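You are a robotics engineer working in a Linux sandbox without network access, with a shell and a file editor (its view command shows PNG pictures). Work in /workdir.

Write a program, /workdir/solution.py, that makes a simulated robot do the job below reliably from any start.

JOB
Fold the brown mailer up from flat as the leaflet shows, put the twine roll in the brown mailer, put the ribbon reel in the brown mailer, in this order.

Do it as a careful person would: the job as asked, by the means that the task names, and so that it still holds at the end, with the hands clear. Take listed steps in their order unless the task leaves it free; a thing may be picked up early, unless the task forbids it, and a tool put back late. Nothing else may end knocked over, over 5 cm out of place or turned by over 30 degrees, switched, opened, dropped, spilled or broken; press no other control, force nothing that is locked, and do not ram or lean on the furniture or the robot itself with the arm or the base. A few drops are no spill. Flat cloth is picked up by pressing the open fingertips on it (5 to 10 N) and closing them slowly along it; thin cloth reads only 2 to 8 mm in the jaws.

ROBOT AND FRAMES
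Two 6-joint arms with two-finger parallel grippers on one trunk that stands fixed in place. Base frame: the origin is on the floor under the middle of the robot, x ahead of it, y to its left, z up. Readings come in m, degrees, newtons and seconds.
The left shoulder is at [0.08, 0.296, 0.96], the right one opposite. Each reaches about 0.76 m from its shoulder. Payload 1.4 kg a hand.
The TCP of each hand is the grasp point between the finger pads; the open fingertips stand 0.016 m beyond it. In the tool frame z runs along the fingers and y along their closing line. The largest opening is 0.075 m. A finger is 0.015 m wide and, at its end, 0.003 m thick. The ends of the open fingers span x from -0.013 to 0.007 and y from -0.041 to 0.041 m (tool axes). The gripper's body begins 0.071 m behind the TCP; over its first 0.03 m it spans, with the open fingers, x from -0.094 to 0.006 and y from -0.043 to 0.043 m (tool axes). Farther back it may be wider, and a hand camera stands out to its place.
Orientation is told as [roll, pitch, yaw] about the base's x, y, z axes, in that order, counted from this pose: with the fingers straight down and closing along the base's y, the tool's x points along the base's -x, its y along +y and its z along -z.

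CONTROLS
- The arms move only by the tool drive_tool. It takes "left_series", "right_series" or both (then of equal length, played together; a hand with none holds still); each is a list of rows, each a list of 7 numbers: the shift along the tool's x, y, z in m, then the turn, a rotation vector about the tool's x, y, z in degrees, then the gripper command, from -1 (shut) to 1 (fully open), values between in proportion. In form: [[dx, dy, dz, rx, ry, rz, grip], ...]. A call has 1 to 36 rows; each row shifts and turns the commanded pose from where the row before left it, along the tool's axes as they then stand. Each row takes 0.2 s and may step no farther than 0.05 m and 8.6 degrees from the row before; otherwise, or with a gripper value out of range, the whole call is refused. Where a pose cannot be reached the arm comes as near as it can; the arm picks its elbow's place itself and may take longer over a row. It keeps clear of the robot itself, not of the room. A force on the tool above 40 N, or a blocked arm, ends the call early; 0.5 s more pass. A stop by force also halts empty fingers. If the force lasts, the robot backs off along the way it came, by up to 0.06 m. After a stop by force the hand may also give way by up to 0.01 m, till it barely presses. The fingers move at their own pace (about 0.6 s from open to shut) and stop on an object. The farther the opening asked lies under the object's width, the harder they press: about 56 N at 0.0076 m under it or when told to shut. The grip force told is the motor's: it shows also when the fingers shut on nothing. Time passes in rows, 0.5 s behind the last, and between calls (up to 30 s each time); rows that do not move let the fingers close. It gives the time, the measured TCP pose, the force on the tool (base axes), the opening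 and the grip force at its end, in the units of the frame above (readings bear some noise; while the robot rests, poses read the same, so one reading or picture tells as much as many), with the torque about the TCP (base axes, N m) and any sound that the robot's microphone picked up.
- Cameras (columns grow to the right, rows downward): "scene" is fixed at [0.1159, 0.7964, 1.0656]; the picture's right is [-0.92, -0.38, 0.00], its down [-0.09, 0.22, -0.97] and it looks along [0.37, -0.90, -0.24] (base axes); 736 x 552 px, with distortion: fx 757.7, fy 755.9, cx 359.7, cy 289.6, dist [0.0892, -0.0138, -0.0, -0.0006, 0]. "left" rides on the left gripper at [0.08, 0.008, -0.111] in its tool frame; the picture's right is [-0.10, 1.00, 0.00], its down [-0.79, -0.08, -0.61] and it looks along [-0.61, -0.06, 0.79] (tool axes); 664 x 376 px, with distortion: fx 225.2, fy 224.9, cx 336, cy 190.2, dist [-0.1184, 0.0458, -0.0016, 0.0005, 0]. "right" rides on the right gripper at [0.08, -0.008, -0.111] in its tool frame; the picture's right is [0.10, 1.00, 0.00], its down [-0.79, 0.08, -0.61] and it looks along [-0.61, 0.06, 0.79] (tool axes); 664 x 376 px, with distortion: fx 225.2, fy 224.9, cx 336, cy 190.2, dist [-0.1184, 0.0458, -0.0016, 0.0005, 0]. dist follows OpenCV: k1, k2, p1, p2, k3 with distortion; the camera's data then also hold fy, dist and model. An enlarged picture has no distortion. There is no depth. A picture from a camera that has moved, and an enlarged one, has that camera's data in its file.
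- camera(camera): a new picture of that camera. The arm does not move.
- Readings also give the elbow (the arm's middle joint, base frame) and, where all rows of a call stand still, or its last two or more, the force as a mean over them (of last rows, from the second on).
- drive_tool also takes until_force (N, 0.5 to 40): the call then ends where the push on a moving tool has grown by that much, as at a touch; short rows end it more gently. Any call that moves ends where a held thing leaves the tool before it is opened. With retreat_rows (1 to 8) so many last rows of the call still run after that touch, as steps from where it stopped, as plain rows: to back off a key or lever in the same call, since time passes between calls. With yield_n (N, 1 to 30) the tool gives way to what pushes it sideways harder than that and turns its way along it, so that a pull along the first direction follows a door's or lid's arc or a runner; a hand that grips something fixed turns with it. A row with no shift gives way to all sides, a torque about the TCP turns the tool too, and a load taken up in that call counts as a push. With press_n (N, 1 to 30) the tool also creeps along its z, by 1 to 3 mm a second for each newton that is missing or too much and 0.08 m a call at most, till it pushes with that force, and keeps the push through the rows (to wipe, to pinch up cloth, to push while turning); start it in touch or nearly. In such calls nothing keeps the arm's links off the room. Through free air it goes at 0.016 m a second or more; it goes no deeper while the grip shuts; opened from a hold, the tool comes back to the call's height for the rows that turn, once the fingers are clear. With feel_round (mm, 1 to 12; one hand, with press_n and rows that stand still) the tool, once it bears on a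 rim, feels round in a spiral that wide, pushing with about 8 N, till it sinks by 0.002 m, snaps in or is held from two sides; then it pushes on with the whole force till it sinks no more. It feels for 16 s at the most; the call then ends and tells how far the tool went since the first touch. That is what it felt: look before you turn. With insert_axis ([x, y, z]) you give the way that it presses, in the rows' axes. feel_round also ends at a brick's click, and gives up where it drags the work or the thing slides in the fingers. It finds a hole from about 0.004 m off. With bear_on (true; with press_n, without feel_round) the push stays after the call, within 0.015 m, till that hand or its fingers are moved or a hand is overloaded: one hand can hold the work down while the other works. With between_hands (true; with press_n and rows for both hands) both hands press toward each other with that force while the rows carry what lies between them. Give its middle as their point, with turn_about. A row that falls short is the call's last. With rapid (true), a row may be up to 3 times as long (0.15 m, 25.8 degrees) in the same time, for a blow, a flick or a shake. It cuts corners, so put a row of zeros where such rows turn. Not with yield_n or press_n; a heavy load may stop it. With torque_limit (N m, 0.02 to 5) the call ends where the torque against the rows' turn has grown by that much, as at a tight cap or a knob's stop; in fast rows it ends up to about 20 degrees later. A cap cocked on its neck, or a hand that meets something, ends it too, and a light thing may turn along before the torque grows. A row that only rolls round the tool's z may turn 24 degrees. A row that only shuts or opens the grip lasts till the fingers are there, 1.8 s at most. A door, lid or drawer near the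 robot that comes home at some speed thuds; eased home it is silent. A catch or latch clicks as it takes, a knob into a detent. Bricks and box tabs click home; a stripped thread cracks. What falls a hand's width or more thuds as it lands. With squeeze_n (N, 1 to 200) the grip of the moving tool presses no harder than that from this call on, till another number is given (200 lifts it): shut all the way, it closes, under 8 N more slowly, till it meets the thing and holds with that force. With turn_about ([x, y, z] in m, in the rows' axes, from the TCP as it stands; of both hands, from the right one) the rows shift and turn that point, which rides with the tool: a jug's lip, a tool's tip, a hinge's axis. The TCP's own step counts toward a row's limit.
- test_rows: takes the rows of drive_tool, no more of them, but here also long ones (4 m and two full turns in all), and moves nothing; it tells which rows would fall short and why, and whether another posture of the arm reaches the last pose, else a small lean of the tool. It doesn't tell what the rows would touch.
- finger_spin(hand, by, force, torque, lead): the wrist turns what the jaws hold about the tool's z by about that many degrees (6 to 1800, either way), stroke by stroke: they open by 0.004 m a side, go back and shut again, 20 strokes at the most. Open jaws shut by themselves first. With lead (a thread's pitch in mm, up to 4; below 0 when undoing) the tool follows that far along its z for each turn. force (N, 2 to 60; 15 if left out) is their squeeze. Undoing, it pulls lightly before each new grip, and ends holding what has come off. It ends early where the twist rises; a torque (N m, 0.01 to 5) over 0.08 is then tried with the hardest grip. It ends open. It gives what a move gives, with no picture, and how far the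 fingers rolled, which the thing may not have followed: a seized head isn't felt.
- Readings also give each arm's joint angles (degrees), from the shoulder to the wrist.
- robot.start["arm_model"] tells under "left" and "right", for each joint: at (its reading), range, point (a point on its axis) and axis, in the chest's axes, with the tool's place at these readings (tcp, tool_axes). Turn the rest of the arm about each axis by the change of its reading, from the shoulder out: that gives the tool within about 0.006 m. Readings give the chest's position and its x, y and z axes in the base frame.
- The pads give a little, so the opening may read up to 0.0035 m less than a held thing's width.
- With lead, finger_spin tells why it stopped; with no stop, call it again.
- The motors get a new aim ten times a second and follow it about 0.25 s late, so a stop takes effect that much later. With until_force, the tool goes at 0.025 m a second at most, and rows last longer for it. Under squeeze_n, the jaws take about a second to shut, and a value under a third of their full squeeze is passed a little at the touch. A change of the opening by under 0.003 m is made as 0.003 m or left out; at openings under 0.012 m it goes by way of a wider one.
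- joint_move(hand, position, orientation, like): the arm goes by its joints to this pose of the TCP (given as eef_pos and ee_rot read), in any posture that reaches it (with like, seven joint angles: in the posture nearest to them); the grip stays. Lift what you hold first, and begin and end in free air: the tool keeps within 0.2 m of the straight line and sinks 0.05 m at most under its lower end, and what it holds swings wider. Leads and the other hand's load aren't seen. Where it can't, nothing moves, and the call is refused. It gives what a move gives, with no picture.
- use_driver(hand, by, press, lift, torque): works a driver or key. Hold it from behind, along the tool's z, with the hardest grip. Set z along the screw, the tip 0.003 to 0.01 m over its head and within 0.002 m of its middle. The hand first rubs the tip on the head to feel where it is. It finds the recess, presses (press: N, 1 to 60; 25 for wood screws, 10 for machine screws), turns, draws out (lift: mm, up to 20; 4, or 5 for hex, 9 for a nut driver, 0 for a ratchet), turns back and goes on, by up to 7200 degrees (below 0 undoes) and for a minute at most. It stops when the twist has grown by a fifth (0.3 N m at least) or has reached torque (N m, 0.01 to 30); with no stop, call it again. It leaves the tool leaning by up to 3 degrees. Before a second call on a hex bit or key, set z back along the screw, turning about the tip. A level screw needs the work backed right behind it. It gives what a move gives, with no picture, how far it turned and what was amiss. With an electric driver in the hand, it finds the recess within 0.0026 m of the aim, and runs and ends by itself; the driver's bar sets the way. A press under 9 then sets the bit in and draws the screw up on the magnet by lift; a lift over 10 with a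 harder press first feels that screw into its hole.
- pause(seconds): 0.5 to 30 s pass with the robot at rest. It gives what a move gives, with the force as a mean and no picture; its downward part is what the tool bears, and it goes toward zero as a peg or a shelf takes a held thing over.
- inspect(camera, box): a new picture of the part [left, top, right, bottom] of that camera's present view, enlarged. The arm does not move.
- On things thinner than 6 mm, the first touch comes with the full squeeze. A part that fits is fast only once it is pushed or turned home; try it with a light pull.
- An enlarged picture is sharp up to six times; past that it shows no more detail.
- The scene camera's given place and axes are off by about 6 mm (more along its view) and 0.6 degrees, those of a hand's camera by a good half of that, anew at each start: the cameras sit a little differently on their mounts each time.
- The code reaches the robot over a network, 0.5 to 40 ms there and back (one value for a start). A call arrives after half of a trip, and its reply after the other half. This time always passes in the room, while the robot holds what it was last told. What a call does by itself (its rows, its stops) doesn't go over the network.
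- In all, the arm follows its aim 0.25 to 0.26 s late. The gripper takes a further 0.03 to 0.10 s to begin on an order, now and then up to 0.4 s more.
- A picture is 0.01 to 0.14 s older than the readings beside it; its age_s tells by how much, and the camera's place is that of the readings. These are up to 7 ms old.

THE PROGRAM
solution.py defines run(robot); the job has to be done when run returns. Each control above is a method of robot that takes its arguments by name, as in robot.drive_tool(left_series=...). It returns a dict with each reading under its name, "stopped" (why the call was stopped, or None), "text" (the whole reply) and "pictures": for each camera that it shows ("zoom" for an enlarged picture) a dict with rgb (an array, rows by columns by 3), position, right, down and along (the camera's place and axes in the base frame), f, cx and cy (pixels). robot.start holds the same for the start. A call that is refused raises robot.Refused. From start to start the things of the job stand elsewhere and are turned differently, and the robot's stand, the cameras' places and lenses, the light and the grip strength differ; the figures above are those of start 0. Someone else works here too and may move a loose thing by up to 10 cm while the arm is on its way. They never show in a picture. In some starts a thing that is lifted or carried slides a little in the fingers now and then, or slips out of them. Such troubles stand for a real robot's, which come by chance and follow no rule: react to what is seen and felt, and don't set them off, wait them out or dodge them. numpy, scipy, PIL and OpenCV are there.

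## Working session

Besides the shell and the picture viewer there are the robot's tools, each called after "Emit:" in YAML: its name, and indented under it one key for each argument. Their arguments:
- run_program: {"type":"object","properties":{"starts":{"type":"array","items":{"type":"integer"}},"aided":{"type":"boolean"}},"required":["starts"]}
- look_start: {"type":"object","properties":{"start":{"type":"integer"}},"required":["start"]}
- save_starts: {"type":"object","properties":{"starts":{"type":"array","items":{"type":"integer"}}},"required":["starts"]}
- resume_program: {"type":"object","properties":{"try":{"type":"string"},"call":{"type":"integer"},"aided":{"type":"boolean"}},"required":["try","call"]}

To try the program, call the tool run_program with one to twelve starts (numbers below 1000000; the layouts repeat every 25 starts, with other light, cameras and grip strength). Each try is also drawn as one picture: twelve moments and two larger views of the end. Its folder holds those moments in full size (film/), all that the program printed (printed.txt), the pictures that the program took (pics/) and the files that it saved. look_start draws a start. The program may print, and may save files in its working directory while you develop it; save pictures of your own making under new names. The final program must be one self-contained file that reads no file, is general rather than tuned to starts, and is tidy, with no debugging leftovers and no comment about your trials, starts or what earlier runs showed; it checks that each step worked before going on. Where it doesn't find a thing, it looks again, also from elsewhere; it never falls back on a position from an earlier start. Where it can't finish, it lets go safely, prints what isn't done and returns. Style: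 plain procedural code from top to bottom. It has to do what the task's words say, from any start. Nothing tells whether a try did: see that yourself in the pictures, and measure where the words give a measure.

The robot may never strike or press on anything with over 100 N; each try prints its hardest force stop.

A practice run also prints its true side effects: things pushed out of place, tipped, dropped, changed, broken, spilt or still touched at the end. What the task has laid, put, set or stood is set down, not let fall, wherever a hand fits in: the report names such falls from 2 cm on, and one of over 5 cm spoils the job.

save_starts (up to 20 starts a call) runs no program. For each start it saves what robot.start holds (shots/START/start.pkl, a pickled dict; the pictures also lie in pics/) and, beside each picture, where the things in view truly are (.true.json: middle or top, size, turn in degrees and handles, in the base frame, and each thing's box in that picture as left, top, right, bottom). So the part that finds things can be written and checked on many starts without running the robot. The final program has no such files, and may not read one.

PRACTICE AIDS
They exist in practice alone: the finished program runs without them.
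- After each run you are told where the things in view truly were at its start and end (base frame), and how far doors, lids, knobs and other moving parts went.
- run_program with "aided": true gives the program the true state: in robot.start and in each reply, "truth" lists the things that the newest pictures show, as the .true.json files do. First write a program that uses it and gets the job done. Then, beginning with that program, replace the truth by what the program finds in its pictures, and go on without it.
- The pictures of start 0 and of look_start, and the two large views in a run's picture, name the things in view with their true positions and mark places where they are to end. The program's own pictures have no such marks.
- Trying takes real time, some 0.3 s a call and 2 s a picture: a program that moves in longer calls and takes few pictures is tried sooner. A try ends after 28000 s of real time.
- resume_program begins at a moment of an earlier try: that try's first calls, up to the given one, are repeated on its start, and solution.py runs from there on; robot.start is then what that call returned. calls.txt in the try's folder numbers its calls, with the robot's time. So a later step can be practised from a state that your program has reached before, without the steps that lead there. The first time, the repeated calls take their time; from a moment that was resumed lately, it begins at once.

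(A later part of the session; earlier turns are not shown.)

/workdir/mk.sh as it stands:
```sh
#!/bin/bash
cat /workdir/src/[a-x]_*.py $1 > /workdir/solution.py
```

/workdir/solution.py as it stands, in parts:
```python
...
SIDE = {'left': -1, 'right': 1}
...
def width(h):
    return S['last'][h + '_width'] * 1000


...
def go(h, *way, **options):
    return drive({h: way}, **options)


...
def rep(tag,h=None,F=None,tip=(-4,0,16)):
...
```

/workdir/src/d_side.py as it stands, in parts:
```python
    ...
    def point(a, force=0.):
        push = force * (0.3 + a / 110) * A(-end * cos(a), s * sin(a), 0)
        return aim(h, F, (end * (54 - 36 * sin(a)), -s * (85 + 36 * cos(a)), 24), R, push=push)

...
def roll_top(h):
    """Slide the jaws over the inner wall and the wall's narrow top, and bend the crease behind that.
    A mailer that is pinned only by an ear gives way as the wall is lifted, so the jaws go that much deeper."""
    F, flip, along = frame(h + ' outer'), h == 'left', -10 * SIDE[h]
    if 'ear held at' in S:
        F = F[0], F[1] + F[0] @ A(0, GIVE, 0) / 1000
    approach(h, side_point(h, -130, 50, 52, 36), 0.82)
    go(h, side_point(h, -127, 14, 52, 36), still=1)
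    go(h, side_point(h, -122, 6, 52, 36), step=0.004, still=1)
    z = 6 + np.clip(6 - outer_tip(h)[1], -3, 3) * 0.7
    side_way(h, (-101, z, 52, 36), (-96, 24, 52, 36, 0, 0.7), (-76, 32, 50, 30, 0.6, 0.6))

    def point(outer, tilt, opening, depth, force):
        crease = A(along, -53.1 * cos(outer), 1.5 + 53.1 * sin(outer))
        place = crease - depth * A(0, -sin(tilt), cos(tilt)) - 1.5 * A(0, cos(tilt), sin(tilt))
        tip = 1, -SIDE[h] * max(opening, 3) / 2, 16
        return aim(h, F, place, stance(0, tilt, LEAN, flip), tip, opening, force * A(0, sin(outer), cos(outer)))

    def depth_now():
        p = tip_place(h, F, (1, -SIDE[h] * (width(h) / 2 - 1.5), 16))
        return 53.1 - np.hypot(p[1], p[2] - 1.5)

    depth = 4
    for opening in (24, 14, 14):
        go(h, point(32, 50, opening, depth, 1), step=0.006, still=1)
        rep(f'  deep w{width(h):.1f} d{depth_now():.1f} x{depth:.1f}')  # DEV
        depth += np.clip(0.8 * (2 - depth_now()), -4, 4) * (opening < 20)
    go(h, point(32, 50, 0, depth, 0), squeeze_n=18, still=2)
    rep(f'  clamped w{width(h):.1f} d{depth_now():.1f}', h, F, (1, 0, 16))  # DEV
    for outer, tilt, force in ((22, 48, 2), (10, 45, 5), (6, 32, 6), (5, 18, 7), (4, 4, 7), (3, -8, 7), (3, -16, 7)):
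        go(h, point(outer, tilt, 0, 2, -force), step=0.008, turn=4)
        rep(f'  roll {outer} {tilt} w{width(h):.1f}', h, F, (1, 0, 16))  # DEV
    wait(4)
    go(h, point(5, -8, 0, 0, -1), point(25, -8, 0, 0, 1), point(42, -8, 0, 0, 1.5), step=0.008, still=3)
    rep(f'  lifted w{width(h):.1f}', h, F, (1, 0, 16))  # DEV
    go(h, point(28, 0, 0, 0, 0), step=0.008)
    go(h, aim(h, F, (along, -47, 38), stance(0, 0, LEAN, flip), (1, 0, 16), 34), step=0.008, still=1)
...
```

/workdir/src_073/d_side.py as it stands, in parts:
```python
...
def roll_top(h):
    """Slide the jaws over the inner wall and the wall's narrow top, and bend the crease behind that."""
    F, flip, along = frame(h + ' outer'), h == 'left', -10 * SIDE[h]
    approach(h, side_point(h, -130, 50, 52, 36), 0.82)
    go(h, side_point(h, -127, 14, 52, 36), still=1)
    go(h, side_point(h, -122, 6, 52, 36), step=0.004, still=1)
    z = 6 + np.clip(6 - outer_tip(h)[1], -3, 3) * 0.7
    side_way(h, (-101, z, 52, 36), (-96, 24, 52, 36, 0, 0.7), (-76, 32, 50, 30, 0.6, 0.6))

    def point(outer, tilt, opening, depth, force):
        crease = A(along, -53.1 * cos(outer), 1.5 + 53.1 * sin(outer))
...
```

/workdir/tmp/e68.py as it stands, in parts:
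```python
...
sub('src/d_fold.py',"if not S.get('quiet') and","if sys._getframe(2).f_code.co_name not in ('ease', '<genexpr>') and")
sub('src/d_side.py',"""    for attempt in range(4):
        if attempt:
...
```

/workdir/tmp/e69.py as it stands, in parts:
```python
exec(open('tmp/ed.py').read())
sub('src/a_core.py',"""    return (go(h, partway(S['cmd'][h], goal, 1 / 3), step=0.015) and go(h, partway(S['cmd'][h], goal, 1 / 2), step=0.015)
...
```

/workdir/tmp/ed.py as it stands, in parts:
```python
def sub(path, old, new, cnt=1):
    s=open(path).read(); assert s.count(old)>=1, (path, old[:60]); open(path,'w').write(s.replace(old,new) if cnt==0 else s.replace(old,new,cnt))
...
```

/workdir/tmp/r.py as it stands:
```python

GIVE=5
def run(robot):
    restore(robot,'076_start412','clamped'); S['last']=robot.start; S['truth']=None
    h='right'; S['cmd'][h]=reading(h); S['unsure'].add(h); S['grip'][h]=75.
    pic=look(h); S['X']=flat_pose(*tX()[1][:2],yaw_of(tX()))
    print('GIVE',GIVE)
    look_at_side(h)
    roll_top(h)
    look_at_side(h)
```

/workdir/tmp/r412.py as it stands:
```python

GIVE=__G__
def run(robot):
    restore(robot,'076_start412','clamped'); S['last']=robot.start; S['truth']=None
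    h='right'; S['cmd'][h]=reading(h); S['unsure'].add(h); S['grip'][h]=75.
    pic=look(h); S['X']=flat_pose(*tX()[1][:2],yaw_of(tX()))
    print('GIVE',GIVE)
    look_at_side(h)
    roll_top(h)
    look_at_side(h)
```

Emit:
resume_program:
  try: "075_start412"
  call: 524
  aided: true

```text
start 412: the program ran to its end; ended at 843 s after 37 calls; force stops 0; side effects: box left back ear is still touched; picture: runs/079_start412/film.png
truly, at the start (base frame, m): brown mailer middle [0.514, 0.12, 0.741], turned 52.0 degrees; twine roll middle [0.568, 0.309, 0.759], turned -20.0 degrees; brown mailer inside top [0.511, 0.123, 0.743], turned 52.0 degrees; ribbon reel middle [0.563, -0.144, 0.75], turned 29.0 degrees; brown mailer tuck flap middle [0.334, 0.259, 0.741], turned to -0.0 degrees (shut 90.0, open 0.0); brown mailer right lid wing middle [0.45, 0.291, 0.741], turned to 0.0 degrees (shut 90.0, open 0.0); wooden tray middle [0.515, 0.595, 0.754], turned -90.0 degrees; brown mailer lid middle [0.392, 0.214, 0.741], turned to -0.0 degrees (shut 90.0, open 0.0)
truly, at the end (base frame, m): brown mailer middle [0.466, -0.005, 0.742], turned -96.0 degrees; twine roll middle [0.647, 0.333, 0.759], turned -20.0 degrees; brown mailer inside top [0.47, -0.006, 0.743], turned -96.0 degrees; ribbon reel middle [0.625, -0.208, 0.75], turned 29.0 degrees; brown mailer left back ear middle [0.507, 0.074, 0.769], turned to 93.4 degrees (shut 90.0, open 0.0); brown mailer left front ear middle [0.446, 0.081, 0.767], turned to 92.7 degrees (shut 90.0, open 0.0); brown mailer left outer wall middle [0.479, 0.109, 0.742], turned to 0.2 degrees (shut 90.0, open 0.0); brown mailer left wall top middle [0.482, 0.139, 0.742], turned to 0.8 degrees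 (shut 90.0, open 0.0); brown mailer right inner wall middle [0.449, -0.159, 0.781], turned to 22.9 degrees (shut 90.0, open 0.0); brown mailer left lid wing middle [0.539, 0.083, 0.845], turned to 0.4 degrees (shut 90.0, open 0.0); brown mailer back wall middle [0.52, -0.011, 0.768], turned to 84.0 degrees (shut 90.0, open 0.0); brown mailer left inner wall middle [0.485, 0.167, 0.749], turned to 15.7 degrees (shut 90.0, open 0.0); brown mailer right wall top middle [0.45, -0.147, 0.755], turned to 33.0 degrees (shut 90.0, open 0.0); brown mailer front wall middle [0.414, 0.001, 0.768], turned to 88.8 degrees (shut 90.0, open 0.0); brown mailer right lid wing middle [0.517, -0.108, 0.845], turned to 0.1 degrees (shut 90.0, open 0.0); brown mailer lid middle [0.528, -0.012, 0.844], turned to -0.1 degrees (shut 90.0, open 0.0)
truly, parts that move: brown mailer tuck flap turns from 90 (shut) to 0 (open) degrees: -0 at the start, -0 to -0 on the way, -0 at the end; brown mailer right lid wing turns from 90 (shut) to 0 (open) degrees: 0 at the start, 0 to 0.2 on the way, 0.1 at the end; brown mailer lid turns from 90 (shut) to 0 (open) degrees: -0 at the start, -0.1 to -0 on the way, -0.1 at the end; brown mailer left back ear turns from 90 (shut) to 0 (open) degrees: 89.1 at the start, 89.1 to 95 on the way, 93.4 at the end; brown mailer left front ear turns from 90 (shut) to 0 (open) degrees: 92.8 at the start, 92.7 to 92.8 on the way, 92.7 at the end; brown mailer left outer wall turns from 90 (shut) to 0 (open) degrees: 0.1 at the start, 0.1 to 0.2 on the way, 0.2 at the end; brown mailer left wall top turns from 90 (shut) to 0 (open) degrees: 0.8 at the start, 0.8 to 0.8 on the way, 0.8 at the end; brown mailer left lid wing turns from 90 (shut) to 0 (open) degrees: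 0.4 at the start, 0.4 to 0.4 on the way, 0.4 at the end
```

```bash
cd /workdir && cut -c1-150 runs/079_start412/log.txt; sed 's/__G__/10/' tmp/r412.py > tmp/r.py && ./mk.sh tmp/r.py
```

```text
GIVE 5
  SEE27 right [470, 1] -90 d[3,-2,-2] y0.0 233 0.96 F88 tuck28 B84 lid-4/-0 ri18 li12/16
  (-101, np.float64(4.503182895656082)) w36 [-102.    7.] | F89 rfe92 | M[-3,2,0] y-0 t0 
  (-96, 24) w36 [-97.  25.] | ro6 rt3 ri22 |  
  (-76, 32) w31 [-79.  31.] | ro10 rt6 ri29 |  
  deep w25.8 d-5.5 x4.0 | lbe92 ro20 ri22 | M[-8,-1,0] y-3 t0 
  deep w13.8 d-1.4 x4.0 | ro24 rt3 ri20 | M[-10,-2,0] y-4 t0 
  deep w13.8 d0.3 x6.7 |  |  
  clamped w2.7 d3.0 | lbe94 ro20 ri18 | M[-11,-3,0] y-4 t0  r:[-10,-47,18] f[-1,-1,2]
  roll 22 48 w3.0 | ro17 rt7 |   r:[-9,-51,15] f[4,2,0]
  roll 10 45 w3.0 | ro6 rt12 ri28 | M[-11,-4,-1] y-5 t0  r:[-11,-54,4] f[5,1,1]
  roll 6 32 w3.3 | ro-0 rt22 ri37 | M[-12,-5,-1] y-5 t0  r:[-13,-53,-1] f[2,2,3]
  roll 5 18 w3.6 | rt30 ri42 |   r:[-14,-52,1] f[0,-1,6]
  roll 4 4 w3.6 | rt41 ri45 |   r:[-13,-51,2] f[-3,-1,8]
  roll 3 -8 w3.6 | rt52 |   r:[-13,-49,4] f[-3,-1,10]
  roll 3 -16 w3.6 | rt60 |   r:[-13,-49,5] f[-7,-3,12]
  lifted w3.0 | ro31 rt43 ri25 | M[-10,-1,0] y-4 t0  r:[-6,-40,34] f[1,-2,-3]
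top | rt33 ri23 | M[-10,-1,0] y-3 t0  r:[-17,-49,98] f[1,-1,-2]
  SEE28 right [467, 8] -94 d[3,-1,-2] y-0.7 207 0.92 F86/89 tuck30 B85 lid-6/-0 ri11/23 li12/16 ro10 rt48/33
```

Emit:
resume_program:
  try: "075_start412"
  call: 524
  aided: true

```text
start 412: the program ran to its end; ended at 842 s after 36 calls; force stops 0; side effects: box left back ear is still touched; picture: runs/080_start412/film.png
truly, at the start (base frame, m): brown mailer middle [0.514, 0.12, 0.741], turned 52.0 degrees; twine roll middle [0.568, 0.309, 0.759], turned -20.0 degrees; brown mailer inside top [0.511, 0.123, 0.743], turned 52.0 degrees; ribbon reel middle [0.563, -0.144, 0.75], turned 29.0 degrees; brown mailer tuck flap middle [0.334, 0.259, 0.741], turned to -0.0 degrees (shut 90.0, open 0.0); brown mailer right lid wing middle [0.45, 0.291, 0.741], turned to 0.0 degrees (shut 90.0, open 0.0); wooden tray middle [0.515, 0.595, 0.754], turned -90.0 degrees; brown mailer lid middle [0.392, 0.214, 0.741], turned to -0.0 degrees (shut 90.0, open 0.0)
truly, at the end (base frame, m): brown mailer middle [0.469, 0.002, 0.742], turned -97.0 degrees; twine roll middle [0.647, 0.333, 0.759], turned -20.0 degrees; brown mailer inside top [0.473, 0.001, 0.743], turned -97.0 degrees; ribbon reel middle [0.625, -0.208, 0.75], turned 29.0 degrees; brown mailer left back ear middle [0.51, 0.08, 0.769], turned to 94.6 degrees (shut 90.0, open 0.0); brown mailer left front ear middle [0.449, 0.088, 0.767], turned to 92.7 degrees (shut 90.0, open 0.0); brown mailer left outer wall middle [0.482, 0.116, 0.742], turned to 0.2 degrees (shut 90.0, open 0.0); brown mailer left wall top middle [0.485, 0.145, 0.742], turned to 0.8 degrees (shut 90.0, open 0.0); brown mailer right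 inner wall middle [0.451, -0.154, 0.78], turned to 47.3 degrees (shut 90.0, open 0.0); brown mailer left lid wing middle [0.541, 0.09, 0.845], turned to 0.4 degrees (shut 90.0, open 0.0); brown mailer back wall middle [0.523, -0.005, 0.768], turned to 84.2 degrees (shut 90.0, open 0.0); brown mailer left inner wall middle [0.488, 0.173, 0.749], turned to 15.7 degrees (shut 90.0, open 0.0); brown mailer front wall middle [0.417, 0.007, 0.768], turned to 88.8 degrees (shut 90.0, open 0.0); brown mailer right wall top middle [0.452, -0.141, 0.755], turned to 7.7 degrees (shut 90.0, open 0.0); brown mailer lid middle [0.53, -0.005, 0.844], turned to -0.1 degrees (shut 90.0, open 0.0); brown mailer right lid wing middle [0.519, -0.101, 0.845], turned to 0.1 degrees (shut 90.0, open 0.0)
truly, parts that move: brown mailer tuck flap turns from 90 (shut) to 0 (open) degrees: -0 at the start, -0 to -0 on the way, -0 at the end; brown mailer right lid wing turns from 90 (shut) to 0 (open) degrees: 0 at the start, 0 to 0.2 on the way, 0.1 at the end; brown mailer lid turns from 90 (shut) to 0 (open) degrees: -0 at the start, -0.1 to -0 on the way, -0.1 at the end; brown mailer left back ear turns from 90 (shut) to 0 (open) degrees: 89.1 at the start, 89.1 to 96.2 on the way, 94.6 at the end; brown mailer left front ear turns from 90 (shut) to 0 (open) degrees: 92.8 at the start, 92.7 to 92.8 on the way, 92.7 at the end; brown mailer left outer wall turns from 90 (shut) to 0 (open) degrees: 0.1 at the start, 0.1 to 0.2 on the way, 0.2 at the end; brown mailer left wall top turns from 90 (shut) to 0 (open) degrees: 0.8 at the start, 0.8 to 0.8 on the way, 0.8 at the end; brown mailer left lid wing turns from 90 (shut) to 0 (open) degrees: 0.4 at the start, 0.4 to 0.4 on the way, 0.4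 at the end
```

```bash
cd /workdir && cut -c1-150 runs/080_start412/log.txt
```

```text
GIVE 10
  SEE27 right [470, 1] -90 d[3,-2,-2] y-0.0 222 0.93 F88 tuck29 B84 lid-5/-0 ri18 li12/16
  (-101, np.float64(4.640136163703884)) w36 [-102.    5.] | F89 rfe92 | M[-3,2,0] y0 t0 
  (-96, 24) w36 [-96.  25.] | ro6 rt3 ri23 |  
  (-76, 32) w32 [-79.  30.] | ro10 rt6 ri28 |  
  deep w23.1 d-10.1 x4.0 | lbe92 ro13 rt13 ri40 | M[-13,2,0] y-2 t0 
  deep w14.4 d-6.2 x4.0 | lbe94 ro17 rt7 ri27 | M[-16,1,0] y-3 t0 
  deep w14.4 d-1.3 x8.0 | rt5 ri23 | M[-17,0,0] y-4 t0 
  clamped w2.7 d3.7 | lbe96 | M[-19,-1,0] y-5 t0  r:[-10,-47,16] f[-1,-3,0]
  roll 22 48 w2.7 | ro15 | M[-18,0,0] y-4 t0  r:[-8,-51,13] f[2,2,0]
  roll 10 45 w2.7 | ro5 rt10 ri31 | M[-18,-1,-1] y-5 t0  r:[-10,-53,4] f[2,3,1]
  roll 6 32 w3.0 | ro-0 rt16 ri41 | M[-18,-2,-1] y-5 t0  r:[-13,-52,-1] f[3,2,0]
  roll 5 18 w3.0 | rt18 ri52 |   r:[-13,-52,0] f[1,0,5]
  roll 4 4 w3.0 | rt20 ri64 |   r:[-13,-51,2] f[0,-1,6]
  roll 3 -8 w3.0 | ri76 |   r:[-13,-50,2] f[-2,0,7]
  roll 3 -16 w3.0 | ri84 |   r:[-13,-49,3] f[-2,0,9]
  lifted w2.7 | ro32 rt11 ri54 | M[-17,1,0] y-3 t0  r:[-5,-41,35] f[1,-1,-1]
top | rt8 ri47 |   r:[-15,-51,99] f[0,-1,-5]
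  SEE28 right [468, 4] -93 d[15,-2,-1] y0.6 185 0.73 F86/89 tuck20 B90/84 lid-15/-0 ri16/47 li16 ro13 rt49/8
```

```bash
cd /workdir && cp src_073/d_side.py src/d_side.py && python3 - <<'EOF'
exec(open('tmp/ed.py').read())
sub('src/d_side.py','''    """Slide the jaws over the inner wall and the wall's narrow top, and bend the crease behind that."""
''','''    """Slide the jaws over the inner wall and the wall's narrow top, and bend the crease behind that.
    The outer wall is first bent up until it stays off the table: bearing on a finger, it would be dragged along."""
''')
sub('src/d_side.py','''    depth = 4
    for opening in (24, 14, 14):
        go(h, point(32, 50, opening, depth, 1), step=0.006, still=1)
        rep(f'  deep w{width(h):.1f} d{depth_now():.1f} x{depth:.1f}')  # DEV
        depth += np.clip(0.8 * (2 - depth_now()), -4, 4) * (opening < 20)
    go(h, point(32, 50, 0, depth, 0), squeeze_n=18, still=2)
''','''    go(h, point(14, 48, 0, -30, 1), squeeze_n=18, still=4)
    rep(f'  shallow w{width(h):.1f}', h, F, (1, 0, 16))  # DEV
    go(h, *[point(outer, 66 - outer, 0, -30, 1.5) for outer in (30, 45, 60)], step=0.008, turn=4, still=8)
    rep('  preset', h, F, (1, 0, 16))  # DEV
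    go(h, point(42, 28, 0, -30, 0), point(26, 45, 0, -30, 0), step=0.008, turn=4, still=1)
    rep('  back', h, F, (1, 0, 16))  # DEV
    go(h, point(21, 48, 22, -30, 0), still=2)
    rep(f'  free w{width(h):.1f}', h, F, (1, 0, 16))  # DEV
    depth = 4
    for opening in (22, 16, 16):
        go(h, point(23, 50, opening, depth, 0), step=0.006, still=1)
        rep(f'  deep w{width(h):.1f} d{depth_now():.1f} x{depth:.1f}', h, F, (1, -SIDE[h] * width(h) / 2, 16))  # DEV
        depth += np.clip(0.8 * (3 - depth_now()), -4, 4)
    go(h, point(26, 50, 0, depth, 0), squeeze_n=18, still=2)
''')
EOF
sed -i 's/^GIVE=__G__/BIAS=__G__/; s/print(.GIVE.,GIVE)/print("BIAS",BIAS)/; s/^    roll_top(h)/    S["X"]=S["X"][0],S["X"][1]+S["X"][0]@A(-SIDE[h]*BIAS,0,0)\/1000\n    roll_top(h)/' tmp/r412.py; cat tmp/r412.py
sed 's/__G__/0/' tmp/r412.py > tmp/r.py && ./mk.sh tmp/r.py && python3 -m py_compile solution.py
```

```text
BIAS=__G__
def run(robot):
    restore(robot,'076_start412','clamped'); S['last']=robot.start; S['truth']=None
    h='right'; S['cmd'][h]=reading(h); S['unsure'].add(h); S['grip'][h]=75.
    pic=look(h); S['X']=flat_pose(*tX()[1][:2],yaw_of(tX()))
    print("BIAS",BIAS)
    look_at_side(h)
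    S["X"]=S["X"][0],S["X"][1]+S["X"][0]@A(-SIDE[h]*BIAS,0,0)/1000
    roll_top(h)
    look_at_side(h)
```

Emit:
resume_program:
  try: "075_start412"
  call: 524
  aided: true

```text
start 412: the program ran to its end; ended at 853 s after 40 calls; force stops 0; side effects: box left back ear is still touched; picture: runs/081_start412/film.png
truly, at the start (base frame, m): brown mailer middle [0.514, 0.12, 0.741], turned 52.0 degrees; twine roll middle [0.568, 0.309, 0.759], turned -20.0 degrees; brown mailer inside top [0.511, 0.123, 0.743], turned 52.0 degrees; ribbon reel middle [0.563, -0.144, 0.75], turned 29.0 degrees; brown mailer tuck flap middle [0.334, 0.259, 0.741], turned to -0.0 degrees (shut 90.0, open 0.0); brown mailer right lid wing middle [0.45, 0.291, 0.741], turned to 0.0 degrees (shut 90.0, open 0.0); wooden tray middle [0.515, 0.595, 0.754], turned -90.0 degrees; brown mailer lid middle [0.392, 0.214, 0.741], turned to -0.0 degrees (shut 90.0, open 0.0)
truly, at the end (base frame, m): brown mailer middle [0.47, -0.011, 0.742], turned -93.0 degrees; twine roll middle [0.647, 0.333, 0.759], turned -20.0 degrees; brown mailer inside top [0.474, -0.011, 0.743], turned -93.0 degrees; ribbon reel middle [0.625, -0.208, 0.75], turned 29.0 degrees; brown mailer left back ear middle [0.506, 0.072, 0.769], turned to 89.8 degrees (shut 90.0, open 0.0); brown mailer left front ear middle [0.445, 0.074, 0.767], turned to 92.7 degrees (shut 90.0, open 0.0); brown mailer left outer wall middle [0.476, 0.104, 0.742], turned to 0.3 degrees (shut 90.0, open 0.0); brown mailer left wall top middle [0.478, 0.134, 0.742], turned to 0.8 degrees (shut 90.0, open 0.0); brown mailer right inner wall middle [0.462, -0.159, 0.786], turned to 15.8 degrees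 (shut 90.0, open 0.0); brown mailer left lid wing middle [0.537, 0.082, 0.845], turned to 0.4 degrees (shut 90.0, open 0.0); brown mailer left inner wall middle [0.479, 0.162, 0.749], turned to 15.7 degrees (shut 90.0, open 0.0); brown mailer back wall middle [0.524, -0.014, 0.768], turned to 84.0 degrees (shut 90.0, open 0.0); brown mailer right wall top middle [0.462, -0.152, 0.758], turned to 46.9 degrees (shut 90.0, open 0.0); brown mailer front wall middle [0.418, -0.008, 0.768], turned to 88.8 degrees (shut 90.0, open 0.0); brown mailer right lid wing middle [0.527, -0.11, 0.845], turned to 0.1 degrees (shut 90.0, open 0.0); brown mailer lid middle [0.532, -0.014, 0.844], turned to -0.1 degrees (shut 90.0, open 0.0)
truly, parts that move: brown mailer tuck flap turns from 90 (shut) to 0 (open) degrees: -0 at the start, -0 to -0 on the way, -0 at the end; brown mailer right lid wing turns from 90 (shut) to 0 (open) degrees: 0 at the start, 0 to 0.2 on the way, 0.1 at the end; brown mailer lid turns from 90 (shut) to 0 (open) degrees: -0 at the start, -0.1 to -0 on the way, -0.1 at the end; brown mailer left back ear turns from 90 (shut) to 0 (open) degrees: 89.1 at the start, 89.1 to 90.9 on the way, 89.8 at the end; brown mailer left front ear turns from 90 (shut) to 0 (open) degrees: 92.8 at the start, 92.7 to 92.8 on the way, 92.7 at the end; brown mailer left outer wall turns from 90 (shut) to 0 (open) degrees: 0.1 at the start, 0.1 to 0.3 on the way, 0.3 at the end; brown mailer left wall top turns from 90 (shut) to 0 (open) degrees: 0.8 at the start, 0.8 to 0.8 on the way, 0.8 at the end; brown mailer left lid wing turns from 90 (shut) to 0 (open) degrees: 0.4 at the start, 0.4 to 0.4 on the way, 0.4 at the end
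```

```bash
cd /workdir && cut -c1-150 runs/081_start412/log.txt
```

```text
BIAS 0
  SEE27 right [470, 1] -90 d[3,-2,-2] y0.0 232 0.95 F88 tuck28 B83 lid-4/-0 ri18 li12/16
  (-101, np.float64(4.716447926133943)) w36 [-102.    7.] | F89 rfe92 | M[-3,2,0] y-0 t0 
  (-96, 24) w36 [-96.  25.] | ro6 rt3 ri22 |  
  (-76, 32) w31 [-79.  30.] | ro9 rt6 ri29 |  
  shallow w2.4 | ro15 rt4 ri24 | M[-5,2,0] y-1 t0  r:[-8,-75,35] f[-1,-1,1]
  preset | ro52 rt6 ri26 | M[-6,1,0] y-1 t0  r:[-9,-31,80] f[-1,-2,0]
  back | ro26 rt1 ri18 | M[-5,2,0] y-0 t0  r:[-6,-71,47] f[0,1,1]
  free w21.6 | ro25 |   r:[-9,-65,50] f[-1,0,0]
  deep w21.6 d2.8 x4.0 |  |   r:[-11,-48,18] f[-1,0,2]
  deep w15.6 d3.3 x4.2 |  |   r:[-10,-47,20] f[-1,0,0]
  deep w15.6 d3.3 x3.9 |  |   r:[-10,-47,20] f[-2,0,1]
  clamped w2.4 d3.3 | ro28 rt6 ri7 |   r:[-9,-45,23] f[-2,2,5]
  roll 22 48 w2.7 | ro22 rt10 ri10 |   r:[-9,-48,18] f[0,2,0]
  roll 10 45 w3.0 | ro11 rt20 ri15 | M[-5,2,-1] y-1 t0  r:[-11,-51,7] f[0,3,3]
  roll 6 32 w3.0 | ro1 rt40 ri18 |   r:[-12,-52,-1] f[3,2,0]
  roll 5 18 w3.3 | ro-0 rt54 | M[-5,1,-1] y-1 t0  r:[-13,-50,-1] f[-3,-2,7]
  roll 4 4 w3.3 | rt67 |   r:[-13,-49,1] f[3,1,4]
  roll 3 -8 w3.3 | rt79 |   r:[-14,-48,1] f[-4,-2,9]
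  roll 3 -16 w3.3 | rt84 ri22 |   r:[-13,-48,2] f[-1,2,8]
  lifted w2.7 | ro37 rt52 ri9 | M[-5,3,0] y-0 t0  r:[-7,-36,35] f[2,0,-3]
top | rt47 ri16 |   r:[-16,-48,99] f[5,1,-4]
  SEE28 right [471, 3] -90 d[3,-2,-2] y-0.3 210 0.93 F88 tuck30 B84 lid-4/-0 ri13/16 li12/16 ro13 rt52/47
```

```bash
cd /workdir && ls && md5sum final_074.py solution.py && diff -r src src_073; cat tmp/r412.py; cat mk.sh final.sh
```

```text
__pycache__
dev
final.sh
final_074.py
mk.sh
pics
runs
shots
solution.py
src
src_052
src_054
src_055
src_056
src_057
src_061
src_062
src_066
src_067
src_068
src_072
src_073
start0
tmp
4e77f97465118bbc2aacafd8099ba406  final_074.py
6406fcaf7b7d0945ce9124b5306d01d4  solution.py
diff -r src/d_side.py src_073/d_side.py
151,152c151
<     """Slide the jaws over the inner wall and the wall's narrow top, and bend the crease behind that.
<     The outer wall is first bent up until it stays off the table: bearing on a finger, it would be dragged along."""
---
>     """Slide the jaws over the inner wall and the wall's narrow top, and bend the crease behind that."""
170,177d168
<     go(h, point(14, 48, 0, -30, 1), squeeze_n=18, still=4)
<     rep(f'  shallow w{width(h):.1f}', h, F, (1, 0, 16))  # DEV
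<     go(h, *[point(outer, 66 - outer, 0, -30, 1.5) for outer in (30, 45, 60)], step=0.008, turn=4, still=8)
<     rep('  preset', h, F, (1, 0, 16))  # DEV
<     go(h, point(42, 28, 0, -30, 0), point(26, 45, 0, -30, 0), step=0.008, turn=4, still=1)
<     rep('  back', h, F, (1, 0, 16))  # DEV
<     go(h, point(21, 48, 22, -30, 0), still=2)
<     rep(f'  free w{width(h):.1f}', h, F, (1, 0, 16))  # DEV
179,183c170,174
<     for opening in (22, 16, 16):
<         go(h, point(23, 50, opening, depth, 0), step=0.006, still=1)
<         rep(f'  deep w{width(h):.1f} d{depth_now():.1f} x{depth:.1f}', h, F, (1, -SIDE[h] * width(h) / 2, 16))  # DEV
<         depth += np.clip(0.8 * (3 - depth_now()), -4, 4)
<     go(h, point(26, 50, 0, depth, 0), squeeze_n=18, still=2)
---
>     for opening in (24, 14, 14):
>         go(h, point(32, 50, opening, depth, 1), step=0.006, still=1)
>         rep(f'  deep w{width(h):.1f} d{depth_now():.1f} x{depth:.1f}')  # DEV
>         depth += np.clip(0.8 * (2 - depth_now()), -4, 4) * (opening < 20)
>     go(h, point(32, 50, 0, depth, 0), squeeze_n=18, still=2)

BIAS=__G__
def run(robot):
    restore(robot,'076_start412','clamped'); S['last']=robot.start; S['truth']=None
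    h='right'; S['cmd'][h]=reading(h); S['unsure'].add(h); S['grip'][h]=75.
    pic=look(h); S['X']=flat_pose(*tX()[1][:2],yaw_of(tX()))
    print("BIAS",BIAS)
    look_at_side(h)
    S["X"]=S["X"][0],S["X"][1]+S["X"][0]@A(-SIDE[h]*BIAS,0,0)/1000
    roll_top(h)
    look_at_side(h)
#!/bin/bash
cat /workdir/src/[a-x]_*.py $1 > /workdir/solution.py
#!/bin/bash
cat /workdir/src/[a-w]_*.py | grep -v '# DEV' > /workdir/solution.py
```

```bash
cd /workdir && cat src/d_side.py; cat runs/081_start412/log.txt
```

```text
# ---------------------------------------------------------------- the ears

def look_at_side(h, *guesses):
    hover(h, h + ' outer', (-15 * SIDE[h], -75, 95), stance(0, 0, 25, h == 'left'), *guesses)


def fold_ear(h, ear):
    """Push the front or back ear well round with a fingertip from the side, so that it rests square to its wall."""
    F, s = frame('floor'), SIDE[h]
    end, goal, R = (1, 157, stance(0, 50 * s, 40)) if ear == 'back' else (-1, 141, stance(0, 48 * s, 12))

    def point(a, force=0.):
        push = force * (0.3 + a / 110) * A(-end * cos(a), s * sin(a), 0)
        return aim(h, F, (end * (54 - 36 * sin(a)), -s * (85 + 36 * cos(a)), 24), R, push=push)

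    approach(h, aim(h, F, (end * 88 + 5, -s * 171, 64), R, opening=0), 0.81)
    go(h, aim(h, F, (end * 88 + 5, -s * 121, 24), R), step=0.015)
    go(h, *[point(a, 1) for a in (0, 30, 60, 90, 110, 128)], step=0.008)
    rep('  ear 128', h, F)  # DEV
    order = goal - 8
    for _ in range(3):
        go(h, point(order, 1), step=0.006, still=1)
        x, y, _ = tip_place(h, F)
        short = goal - np.degrees(np.arctan2(54 - end * x, -s * y - 85))
        rep(f'  ear {order:.0f} short {short:.0f}', h, F)  # DEV
        if short < 2:
            break
        order += min(short, 10)
    wait(10)
    if ear == 'back':
        go(h, aim(h, F, tip_place(h, F) - 75 * R[:, 2], R), step=0.008)
    else:
        go(h, *[point(a) for a in (130, 105, 80, 55)], step=0.008)
    go(h, aim(h, F, (-30, -s * 165, 70), R))
    S['folds'][f'{h} {ear} ear'] = 92
    rep(f'{h} {ear} ear', h, F)  # DEV


def hold_for(h):
    """Pin the floor with the other hand, and look whether the mailer still lies under it as it should."""
    for _ in range(3):
        before = S['X']
        hold(OTHER[h], frame('floor'), (-4, 34 * SIDE[h]), stance(0, -17 * SIDE[h], 33))
        look_at_side(h)
        if np.linalg.norm(S['X'][1] - before[1]) < 0.02:
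            return
        let_go()
        look_at_side(h)
        if not at_station(S['facing']):
            move_mailer(HANDS, S['facing'])
    raise Stuck('the mailer does not stay under the fingers')


def fold_ears(h):
    hold_for(h)
    ears = ['back', 'front']
    for _ in range(3):
        for ear in ears:
            fold_ear(h, ear)
        look_at_side(h)
        ears = [ear for ear in ears if sticks_out(h, ear)]
        if not ears:
            return
    raise Stuck(f'the {h} {ears[0]} ear does not stay in')


def straighten_front(h):
    """Push the front wall, which the ears have drawn outward, upright again: the ears of a leaning wall stand so
    high that the side wall cannot close over them."""
    look_at_side(h)
    F, s = frame('floor'), SIDE[h]
    R = stance(0, 55 * s, 8)
    approach(h, aim(h, F, (-90, -s * 150, 55), R, opening=0), 0.81)
    go(h, aim(h, F, (-90, -s * 72, 34), R), step=0.02)
    for force in (1.5, 2.5, 4):
        go(h, aim(h, F, (-56, -s * 72, 34), R, push=(force, 0, 0)), step=0.008, still=1)
        fine(f'  upright {force}', h, F)  # DEV
        if tip_place(h, F)[0] > -57:
            break
    go(h, aim(h, F, (-82, -s * 72, 34), R), step=0.004)
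    go(h, aim(h, F, (-90, -s * 150, 70), R))
    fine('straight', h, F)  # DEV


def ear_grip(h, wall, off, opening, force=0.):
    """The waypoint of jaws astride a back ear, or drawn off it, when the back wall stands at this angle."""
    R = stance(0, 0, wall - 46)
    place = A(51.5 + 24 * cos(wall) - 28.5 * sin(wall), -85 * SIDE[h], 1.5 + 24 * sin(wall) + 28.5 * cos(wall))
    return aim(h, frame('floor'), place - off * R[:, 2], R, (1, 0, 16), opening, (0, 0, -force))


def pin_ear(h, start, wall):
    """Swing the back wall by the ear that the hand holds, and pin the mailer through the ear's lower edge."""
    S['pins'].pop(h, None)
    go(h, ear_grip(h, start, 0, 0), step=0.012)
    go(h, *[ear_grip(h, a, 0, 0, 2) for a in np.linspace(start, wall, 5)[1:]], step=0.005, turn=3, still=1)
    rep('  swung', h, frame('floor'), (1, 0, 16))  # DEV
    pin(h, ear_grip(h, wall, 0, 0, 17), ear_grip(h, wall, 0, 0), ear_grip(h, wall, 0, 34), ear_grip(h, wall, 70, 34))
    rep(f'clamp w{width(h):.1f}', h, frame('floor'), (1, 0, 16))  # DEV
    S['folds']['back'], S['ear held at'] = 86, wall


def clamp_ear(h):
    """Pinch a back ear and hold the back wall almost upright by it."""
    for _ in range(3):
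        look_at_side(h)
        approach(h, ear_grip(h, 66, 70, 44))
        go(h, ear_grip(h, 66, 0, 44), step=0.012, still=1)
        rep('  around', h, frame('floor'), (1, 0, 16))  # DEV
        go(h, ear_grip(h, 66, 0, 10), step=0.003)
        go(h, ear_grip(h, 66, 0, 0), squeeze_n=200, still=3)
        rep(f'  on ear w{width(h):.1f}', h, frame('floor'), (1, 0, 16))  # DEV
        if 1 < width(h) < 5:
            return pin_ear(h, 66, 88)
        go(h, ear_grip(h, 66, 0, 44), ear_grip(h, 66, 70, 44))
    raise Stuck(f'the {h} back ear is not caught')


def trim_back(h):
    """Set the back wall right. Leaning in, it pinches the inner wall; leaning out, it lifts its ear against it."""
    if 'ear held at' in S and abs(S['seen']['back'] - 87) > 1.5:
        pin_ear(h, S['ear held at'], S['ear held at'] - 4 * np.sign(S['seen']['back'] - 87))


# ---------------------------------------------------------------- the side walls

LEAN = 33


def side_point(h, y, z, tilt, opening, *push):
    """The waypoint that brings the tip of the outer finger to a place beside a side wall."""
    flip = h == 'left'
    return aim(h, frame(h + ' outer'), (-7 * SIDE[h], y, z), stance(0, tilt, LEAN, flip),
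               (1, (2 * flip - 1) * opening / 2, 16), opening, (0, *push) if push else None)


def outer_tip(h):
    """Where the tip of the outer finger is, across the side wall's crease and above the table."""
    return tip_place(h, frame(h + ' outer'), (1, -SIDE[h] * width(h) / 2, 16))[1:]


def side_way(h, *points):
    for args in points:
        go(h, side_point(h, *args), step=0.006, turn=4)
        rep(f'  {args[:2]} w{width(h):.0f} {outer_tip(h).round()}')  # DEV


def roll_top(h):
    """Slide the jaws over the inner wall and the wall's narrow top, and bend the crease behind that.
    The outer wall is first bent up until it stays off the table: bearing on a finger, it would be dragged along."""
    F, flip, along = frame(h + ' outer'), h == 'left', -10 * SIDE[h]
    approach(h, side_point(h, -130, 50, 52, 36), 0.82)
    go(h, side_point(h, -127, 14, 52, 36), still=1)
    go(h, side_point(h, -122, 6, 52, 36), step=0.004, still=1)
    z = 6 + np.clip(6 - outer_tip(h)[1], -3, 3) * 0.7
    side_way(h, (-101, z, 52, 36), (-96, 24, 52, 36, 0, 0.7), (-76, 32, 50, 30, 0.6, 0.6))

    def point(outer, tilt, opening, depth, force):
        crease = A(along, -53.1 * cos(outer), 1.5 + 53.1 * sin(outer))
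        place = crease - depth * A(0, -sin(tilt), cos(tilt)) - 1.5 * A(0, cos(tilt), sin(tilt))
        tip = 1, -SIDE[h] * max(opening, 3) / 2, 16
        return aim(h, F, place, stance(0, tilt, LEAN, flip), tip, opening, force * A(0, sin(outer), cos(outer)))

    def depth_now():
        p = tip_place(h, F, (1, -SIDE[h] * (width(h) / 2 - 1.5), 16))
        return 53.1 - np.hypot(p[1], p[2] - 1.5)

    go(h, point(14, 48, 0, -30, 1), squeeze_n=18, still=4)
    rep(f'  shallow w{width(h):.1f}', h, F, (1, 0, 16))  # DEV
    go(h, *[point(outer, 66 - outer, 0, -30, 1.5) for outer in (30, 45, 60)], step=0.008, turn=4, still=8)
    rep('  preset', h, F, (1, 0, 16))  # DEV
    go(h, point(42, 28, 0, -30, 0), point(26, 45, 0, -30, 0), step=0.008, turn=4, still=1)
    rep('  back', h, F, (1, 0, 16))  # DEV
    go(h, point(21, 48, 22, -30, 0), still=2)
    rep(f'  free w{width(h):.1f}', h, F, (1, 0, 16))  # DEV
    depth = 4
    for opening in (22, 16, 16):
        go(h, point(23, 50, opening, depth, 0), step=0.006, still=1)
        rep(f'  deep w{width(h):.1f} d{depth_now():.1f} x{depth:.1f}', h, F, (1, -SIDE[h] * width(h) / 2, 16))  # DEV
        depth += np.clip(0.8 * (3 - depth_now()), -4, 4)
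    go(h, point(26, 50, 0, depth, 0), squeeze_n=18, still=2)
    rep(f'  clamped w{width(h):.1f} d{depth_now():.1f}', h, F, (1, 0, 16))  # DEV
    for outer, tilt, force in ((22, 48, 2), (10, 45, 5), (6, 32, 6), (5, 18, 7), (4, 4, 7), (3, -8, 7), (3, -16, 7)):
        go(h, point(outer, tilt, 0, 2, -force), step=0.008, turn=4)
        rep(f'  roll {outer} {tilt} w{width(h):.1f}', h, F, (1, 0, 16))  # DEV
    wait(4)
    go(h, point(5, -8, 0, 0, -1), point(25, -8, 0, 0, 1), point(42, -8, 0, 0, 1.5), step=0.008, still=3)
    rep(f'  lifted w{width(h):.1f}', h, F, (1, 0, 16))  # DEV
    go(h, point(28, 0, 0, 0, 0), step=0.008)
    go(h, aim(h, F, (along, -47, 38), stance(0, 0, LEAN, flip), (1, 0, 16), 34), step=0.008, still=1)
    go(h, aim(h, F, (2 * along, -47, 100), stance(0, 0, LEAN, flip), (1, 0, 16), 34), step=0.02)
    S['folds'].update(side_state(h, 14, 52, 15))
    rep('top', h, F)  # DEV


def wall_grip(h, z, opening, force=0.):
    """The waypoint of jaws that stand astride a side wall. Higher up they stand farther from the lid."""
    along = -SIDE[h] * (7 + 0.4 * max(z - 25, 0))
    return aim(h, frame(h + ' outer'), (along, 3.5, z), stance(0, 0, LEAN, h == 'left'), (1, 0, 16), opening,
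               (0, 0, -force))


def shut_wall(h):
    """Squeeze a doubled wall shut, no harder than it takes: a hard squeeze sets the tab beyond the slot.
    The tab drags on the floor, so the jaws let up now and then."""
    for squeezes in [(7, 12, 25, 45)] + 5 * [(12, 25, 45)]:
        for squeeze in squeezes:
            go(h, wall_grip(h, 24, 0, 1), step=0.005, still=4, squeeze_n=squeeze)
            fine(f'  shut {squeeze} w{width(h):.1f}', h, frame(h + ' outer'), (1, 0, 16))  # DEV
            if width(h) < (10.4 if squeeze < 45 else 11.5):
                return
        set_grip(h, width(h) + 6, still=2)
        fine(f'  let up w{width(h):.1f}')  # DEV


def stroke_down(h):
    """Take a shut wall lightly and let the jaws slide down it, which draws its tab into the slot."""
    clicks = S['clicks']
    for squeeze in (3, 3, 4, 5):
        if width(h) > 10.4 or S['last'][h + '_grip_force'] > 9:
            set_grip(h, 14, still=2)
            set_grip(h, 0, squeeze_n=squeeze, still=5)
            fine(f'  eased w{width(h):.1f} g{S["last"][h + "_grip_force"]:.0f}')  # DEV
    for force in (9, 15):
        if S['clicks'] == clicks:
            go(h, wall_grip(h, 12, 0, force), step=0.01, still=2, squeeze_n=4)
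            fine(f'  down {force} w{width(h):.1f} g{S["last"][h + "_grip_force"]:.0f}', h, frame(h + ' outer'), (1, 0, 16))  # DEV
    go(h, wall_grip(h, 12, 0), step=0.012, still=1)


def raise_side(h, reach):
    """Lift the outer wall with one finger, to this far beyond its crease, and turn the inner wall in with the other.
    False if the jaws jam on them."""
    z = np.clip(S['seen'][h + ' outer'] / 3, 5, 12)
    go(h, side_point(h, -85, 62, 50, 75), side_point(h, -70, 22, 50, 75), still=1)
    side_way(h, (-62, z, 50, 75), (-50, z, 50, 75), (-44, 17, 50, 75, 0.5, 0.5), (-36, 28, 53, 75, 1.2, 1),
             (-22, 37, 58, 75, 2.3, 1))
    extra = np.zeros(2)
    for z, tilt, opening, inward, down in ((39, 58, 75, 2.2, 0), (38, 56, 52, 2, 0), (37, 38, 44, 1.4, 0.5),
                                           (36, 19, 35, 0.9, 1.3), (34, 0, 27, 0.6, 2), (25, 0, 26, 0.6, 3.5)):
        side_way(h, (reach, z, tilt, opening, inward + extra[0], extra[1] - down))
        extra += np.clip(0.12 * (A(reach, z) - outer_tip(h)), -0.6, 0.6)
        if opening == 44 and width(h) > 52:
            side_way(h, (reach, 38, 50, 75), (-22, 42, 50, 75), (-60, 45, 50, 75), (-85, 62, 50, 75))
            return False
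    return True


def latch(h):
    """With the jaws astride a doubled wall, draw its tab home, and let go."""
    clicks = S['clicks']
    for attempt in range(4):
        if attempt:
            go(h, wall_grip(h, 12, 16), still=2)
            go(h, wall_grip(h, 26, 16), step=0.005, still=1)
            fine('  again', h, frame(h + ' outer'), (1, 0, 16))  # DEV
        shut_wall(h)
        if width(h) < 6.5:
            break
        if S['clicks'] == clicks:
            stroke_down(h)
        if S['clicks'] > clicks:
            break
    go(h, wall_grip(h, 16, 32), still=2)
    go(h, wall_grip(h, 25, 32), wall_grip(h, 90, 32), step=0.015)
    rep(f'closed {S["clicks"] - clicks}')  # DEV


def seat(h):
    """Lay the closed fingers across the top of a side wall and press its tab down into the slot."""
    F, R = frame(h + ' outer'), stance(0, 55, 28, h == 'left')

    def point(z, force=0.):
        return aim(h, F, (-8 * SIDE[h], 19, z), R, (1, 0, 16), 0, (0, 0, -force))

    go(h, point(90), point(66), still=1)
    go(h, point(54, 2), step=0.005)
    rep('  on top', h, F, (1, 0, 16))  # DEV
    for force in (8, 16):
        go(h, point(53, force), step=0.01, still=2)
        fine(f'  seat {force}', h, F, (1, 0, 16))  # DEV
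    go(h, point(54), step=0.012)
    go(h, point(90))


def side_state(h, outer, top, inner):
    return {h + ' outer': outer, h + ' top': top, h + ' inner': inner}


def stands(h):
    """Look whether a side wall that was shut has stayed up."""
    S['folds'].update(side_state(h, 90, 85, 95))
    look_at_side(h, side_state(h, 53, 45, 65), side_state(h, 45, 50, 25), side_state(h, 14, 52, 20))
    if S['seen'][h + ' outer'] < 75:
        adopt(h + ' outer', h + ' top', h + ' inner')
    return S['seen'][h + ' outer'] >= 75


def close_side(h, up):
    """Shut a side wall, which may be up already, until its tab clicks. Tells whether it did."""
    clicks = S['clicks']
    for attempt in range(5):
        if attempt or S['seen']['back'] > 90.5:
            trim_back(OTHER[h])
            up = stands(h)
        if up:
            go(h, wall_grip(h, 90, 36))
            go(h, wall_grip(h, 26, 36), step=0.015, still=1)
        if up or raise_side(h, (3 if 'ear held at' in S else -2) + attempt):
            latch(h)
        up = stands(h)
        if up:
            seat(h)
            rep('seated')  # DEV
            if S['clicks'] > clicks:
                return True
    if not up:
        raise Stuck(f'the tab of the {h} wall is not in its slot')
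    return False


def fold_side(h):
    look_at_side(h)
    roll_top(h)
    look_at_side(h)
    return close_side(h, False)


def clamp_wall(h):
    """Pinch a finished side wall, which keeps its ears in place, and pin the mailer through it."""
    go(h, wall_grip(h, 90, 34))
    go(h, wall_grip(h, 25, 34), wall_grip(h, 14, 34), step=0.015, still=1)
    go(h, wall_grip(h, 14, 0), squeeze_n=40, still=3)
    pin(h, wall_grip(h, 12, 0, 18), wall_grip(h, 14, 0), wall_grip(h, 14, 32), wall_grip(h, 90, 32))
    rep(f'clamp wall w{width(h):.1f}', h, frame(h + ' outer'))  # DEV


def fold_ends():
    """Both ends: the ears in, the outer walls up, the inner walls rolled over them."""
    fold_ears('right')
    retire('right')
    unpin('left')
    fold_ears('left')
    mark('ears')  # DEV
    clamp_ear('left')
    unpin('right')
    mark('clamped')  # DEV
    straighten_front('right')
    latched = {'right': fold_side('right')}
    clamp_wall('right')
    unpin('left')
    del S['ear held at']
    mark('right')  # DEV
    latched['left'] = fold_side('left')
    if not latched['right']:
        clamp_wall('left')
        unpin('right')
        latched['right'] = close_side('right', stands('right'))
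    let_go()
    for h in HANDS:
        if not latched[h]:
            print(f'The {h} wall stands, but its tab was not heard to click.')
    fine('ends')  # DEV
    mark('left')  # DEV
BIAS 0
  SEE27 right [470, 1] -90 d[3,-2,-2] y0.0 232 0.95 F88 tuck28 B83 lid-4/-0 ri18 li12/16
  (-101, np.float64(4.716447926133943)) w36 [-102.    7.] | F89 rfe92 | M[-3,2,0] y-0 t0 
  (-96, 24) w36 [-96.  25.] | ro6 rt3 ri22 |  
  (-76, 32) w31 [-79.  30.] | ro9 rt6 ri29 |  
  shallow w2.4 | ro15 rt4 ri24 | M[-5,2,0] y-1 t0  r:[-8,-75,35] f[-1,-1,1]
  preset | ro52 rt6 ri26 | M[-6,1,0] y-1 t0  r:[-9,-31,80] f[-1,-2,0]
  back | ro26 rt1 ri18 | M[-5,2,0] y-0 t0  r:[-6,-71,47] f[0,1,1]
  free w21.6 | ro25 |   r:[-9,-65,50] f[-1,0,0]
  deep w21.6 d2.8 x4.0 |  |   r:[-11,-48,18] f[-1,0,2]
  deep w15.6 d3.3 x4.2 |  |   r:[-10,-47,20] f[-1,0,0]
  deep w15.6 d3.3 x3.9 |  |   r:[-10,-47,20] f[-2,0,1]
  clamped w2.4 d3.3 | ro28 rt6 ri7 |   r:[-9,-45,23] f[-2,2,5]
  roll 22 48 w2.7 | ro22 rt10 ri10 |   r:[-9,-48,18] f[0,2,0]
  roll 10 45 w3.0 | ro11 rt20 ri15 | M[-5,2,-1] y-1 t0  r:[-11,-51,7] f[0,3,3]
  roll 6 32 w3.0 | ro1 rt40 ri18 |   r:[-12,-52,-1] f[3,2,0]
  roll 5 18 w3.3 | ro-0 rt54 | M[-5,1,-1] y-1 t0  r:[-13,-50,-1] f[-3,-2,7]
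  roll 4 4 w3.3 | rt67 |   r:[-13,-49,1] f[3,1,4]
  roll 3 -8 w3.3 | rt79 |   r:[-14,-48,1] f[-4,-2,9]
  roll 3 -16 w3.3 | rt84 ri22 |   r:[-13,-48,2] f[-1,2,8]
  lifted w2.7 | ro37 rt52 ri9 | M[-5,3,0] y-0 t0  r:[-7,-36,35] f[2,0,-3]
top | rt47 ri16 |   r:[-16,-48,99] f[5,1,-4]
  SEE28 right [471, 3] -90 d[3,-2,-2] y-0.3 210 0.93 F88 tuck30 B84 lid-4/-0 ri13/16 li12/16 ro13 rt52/47
```

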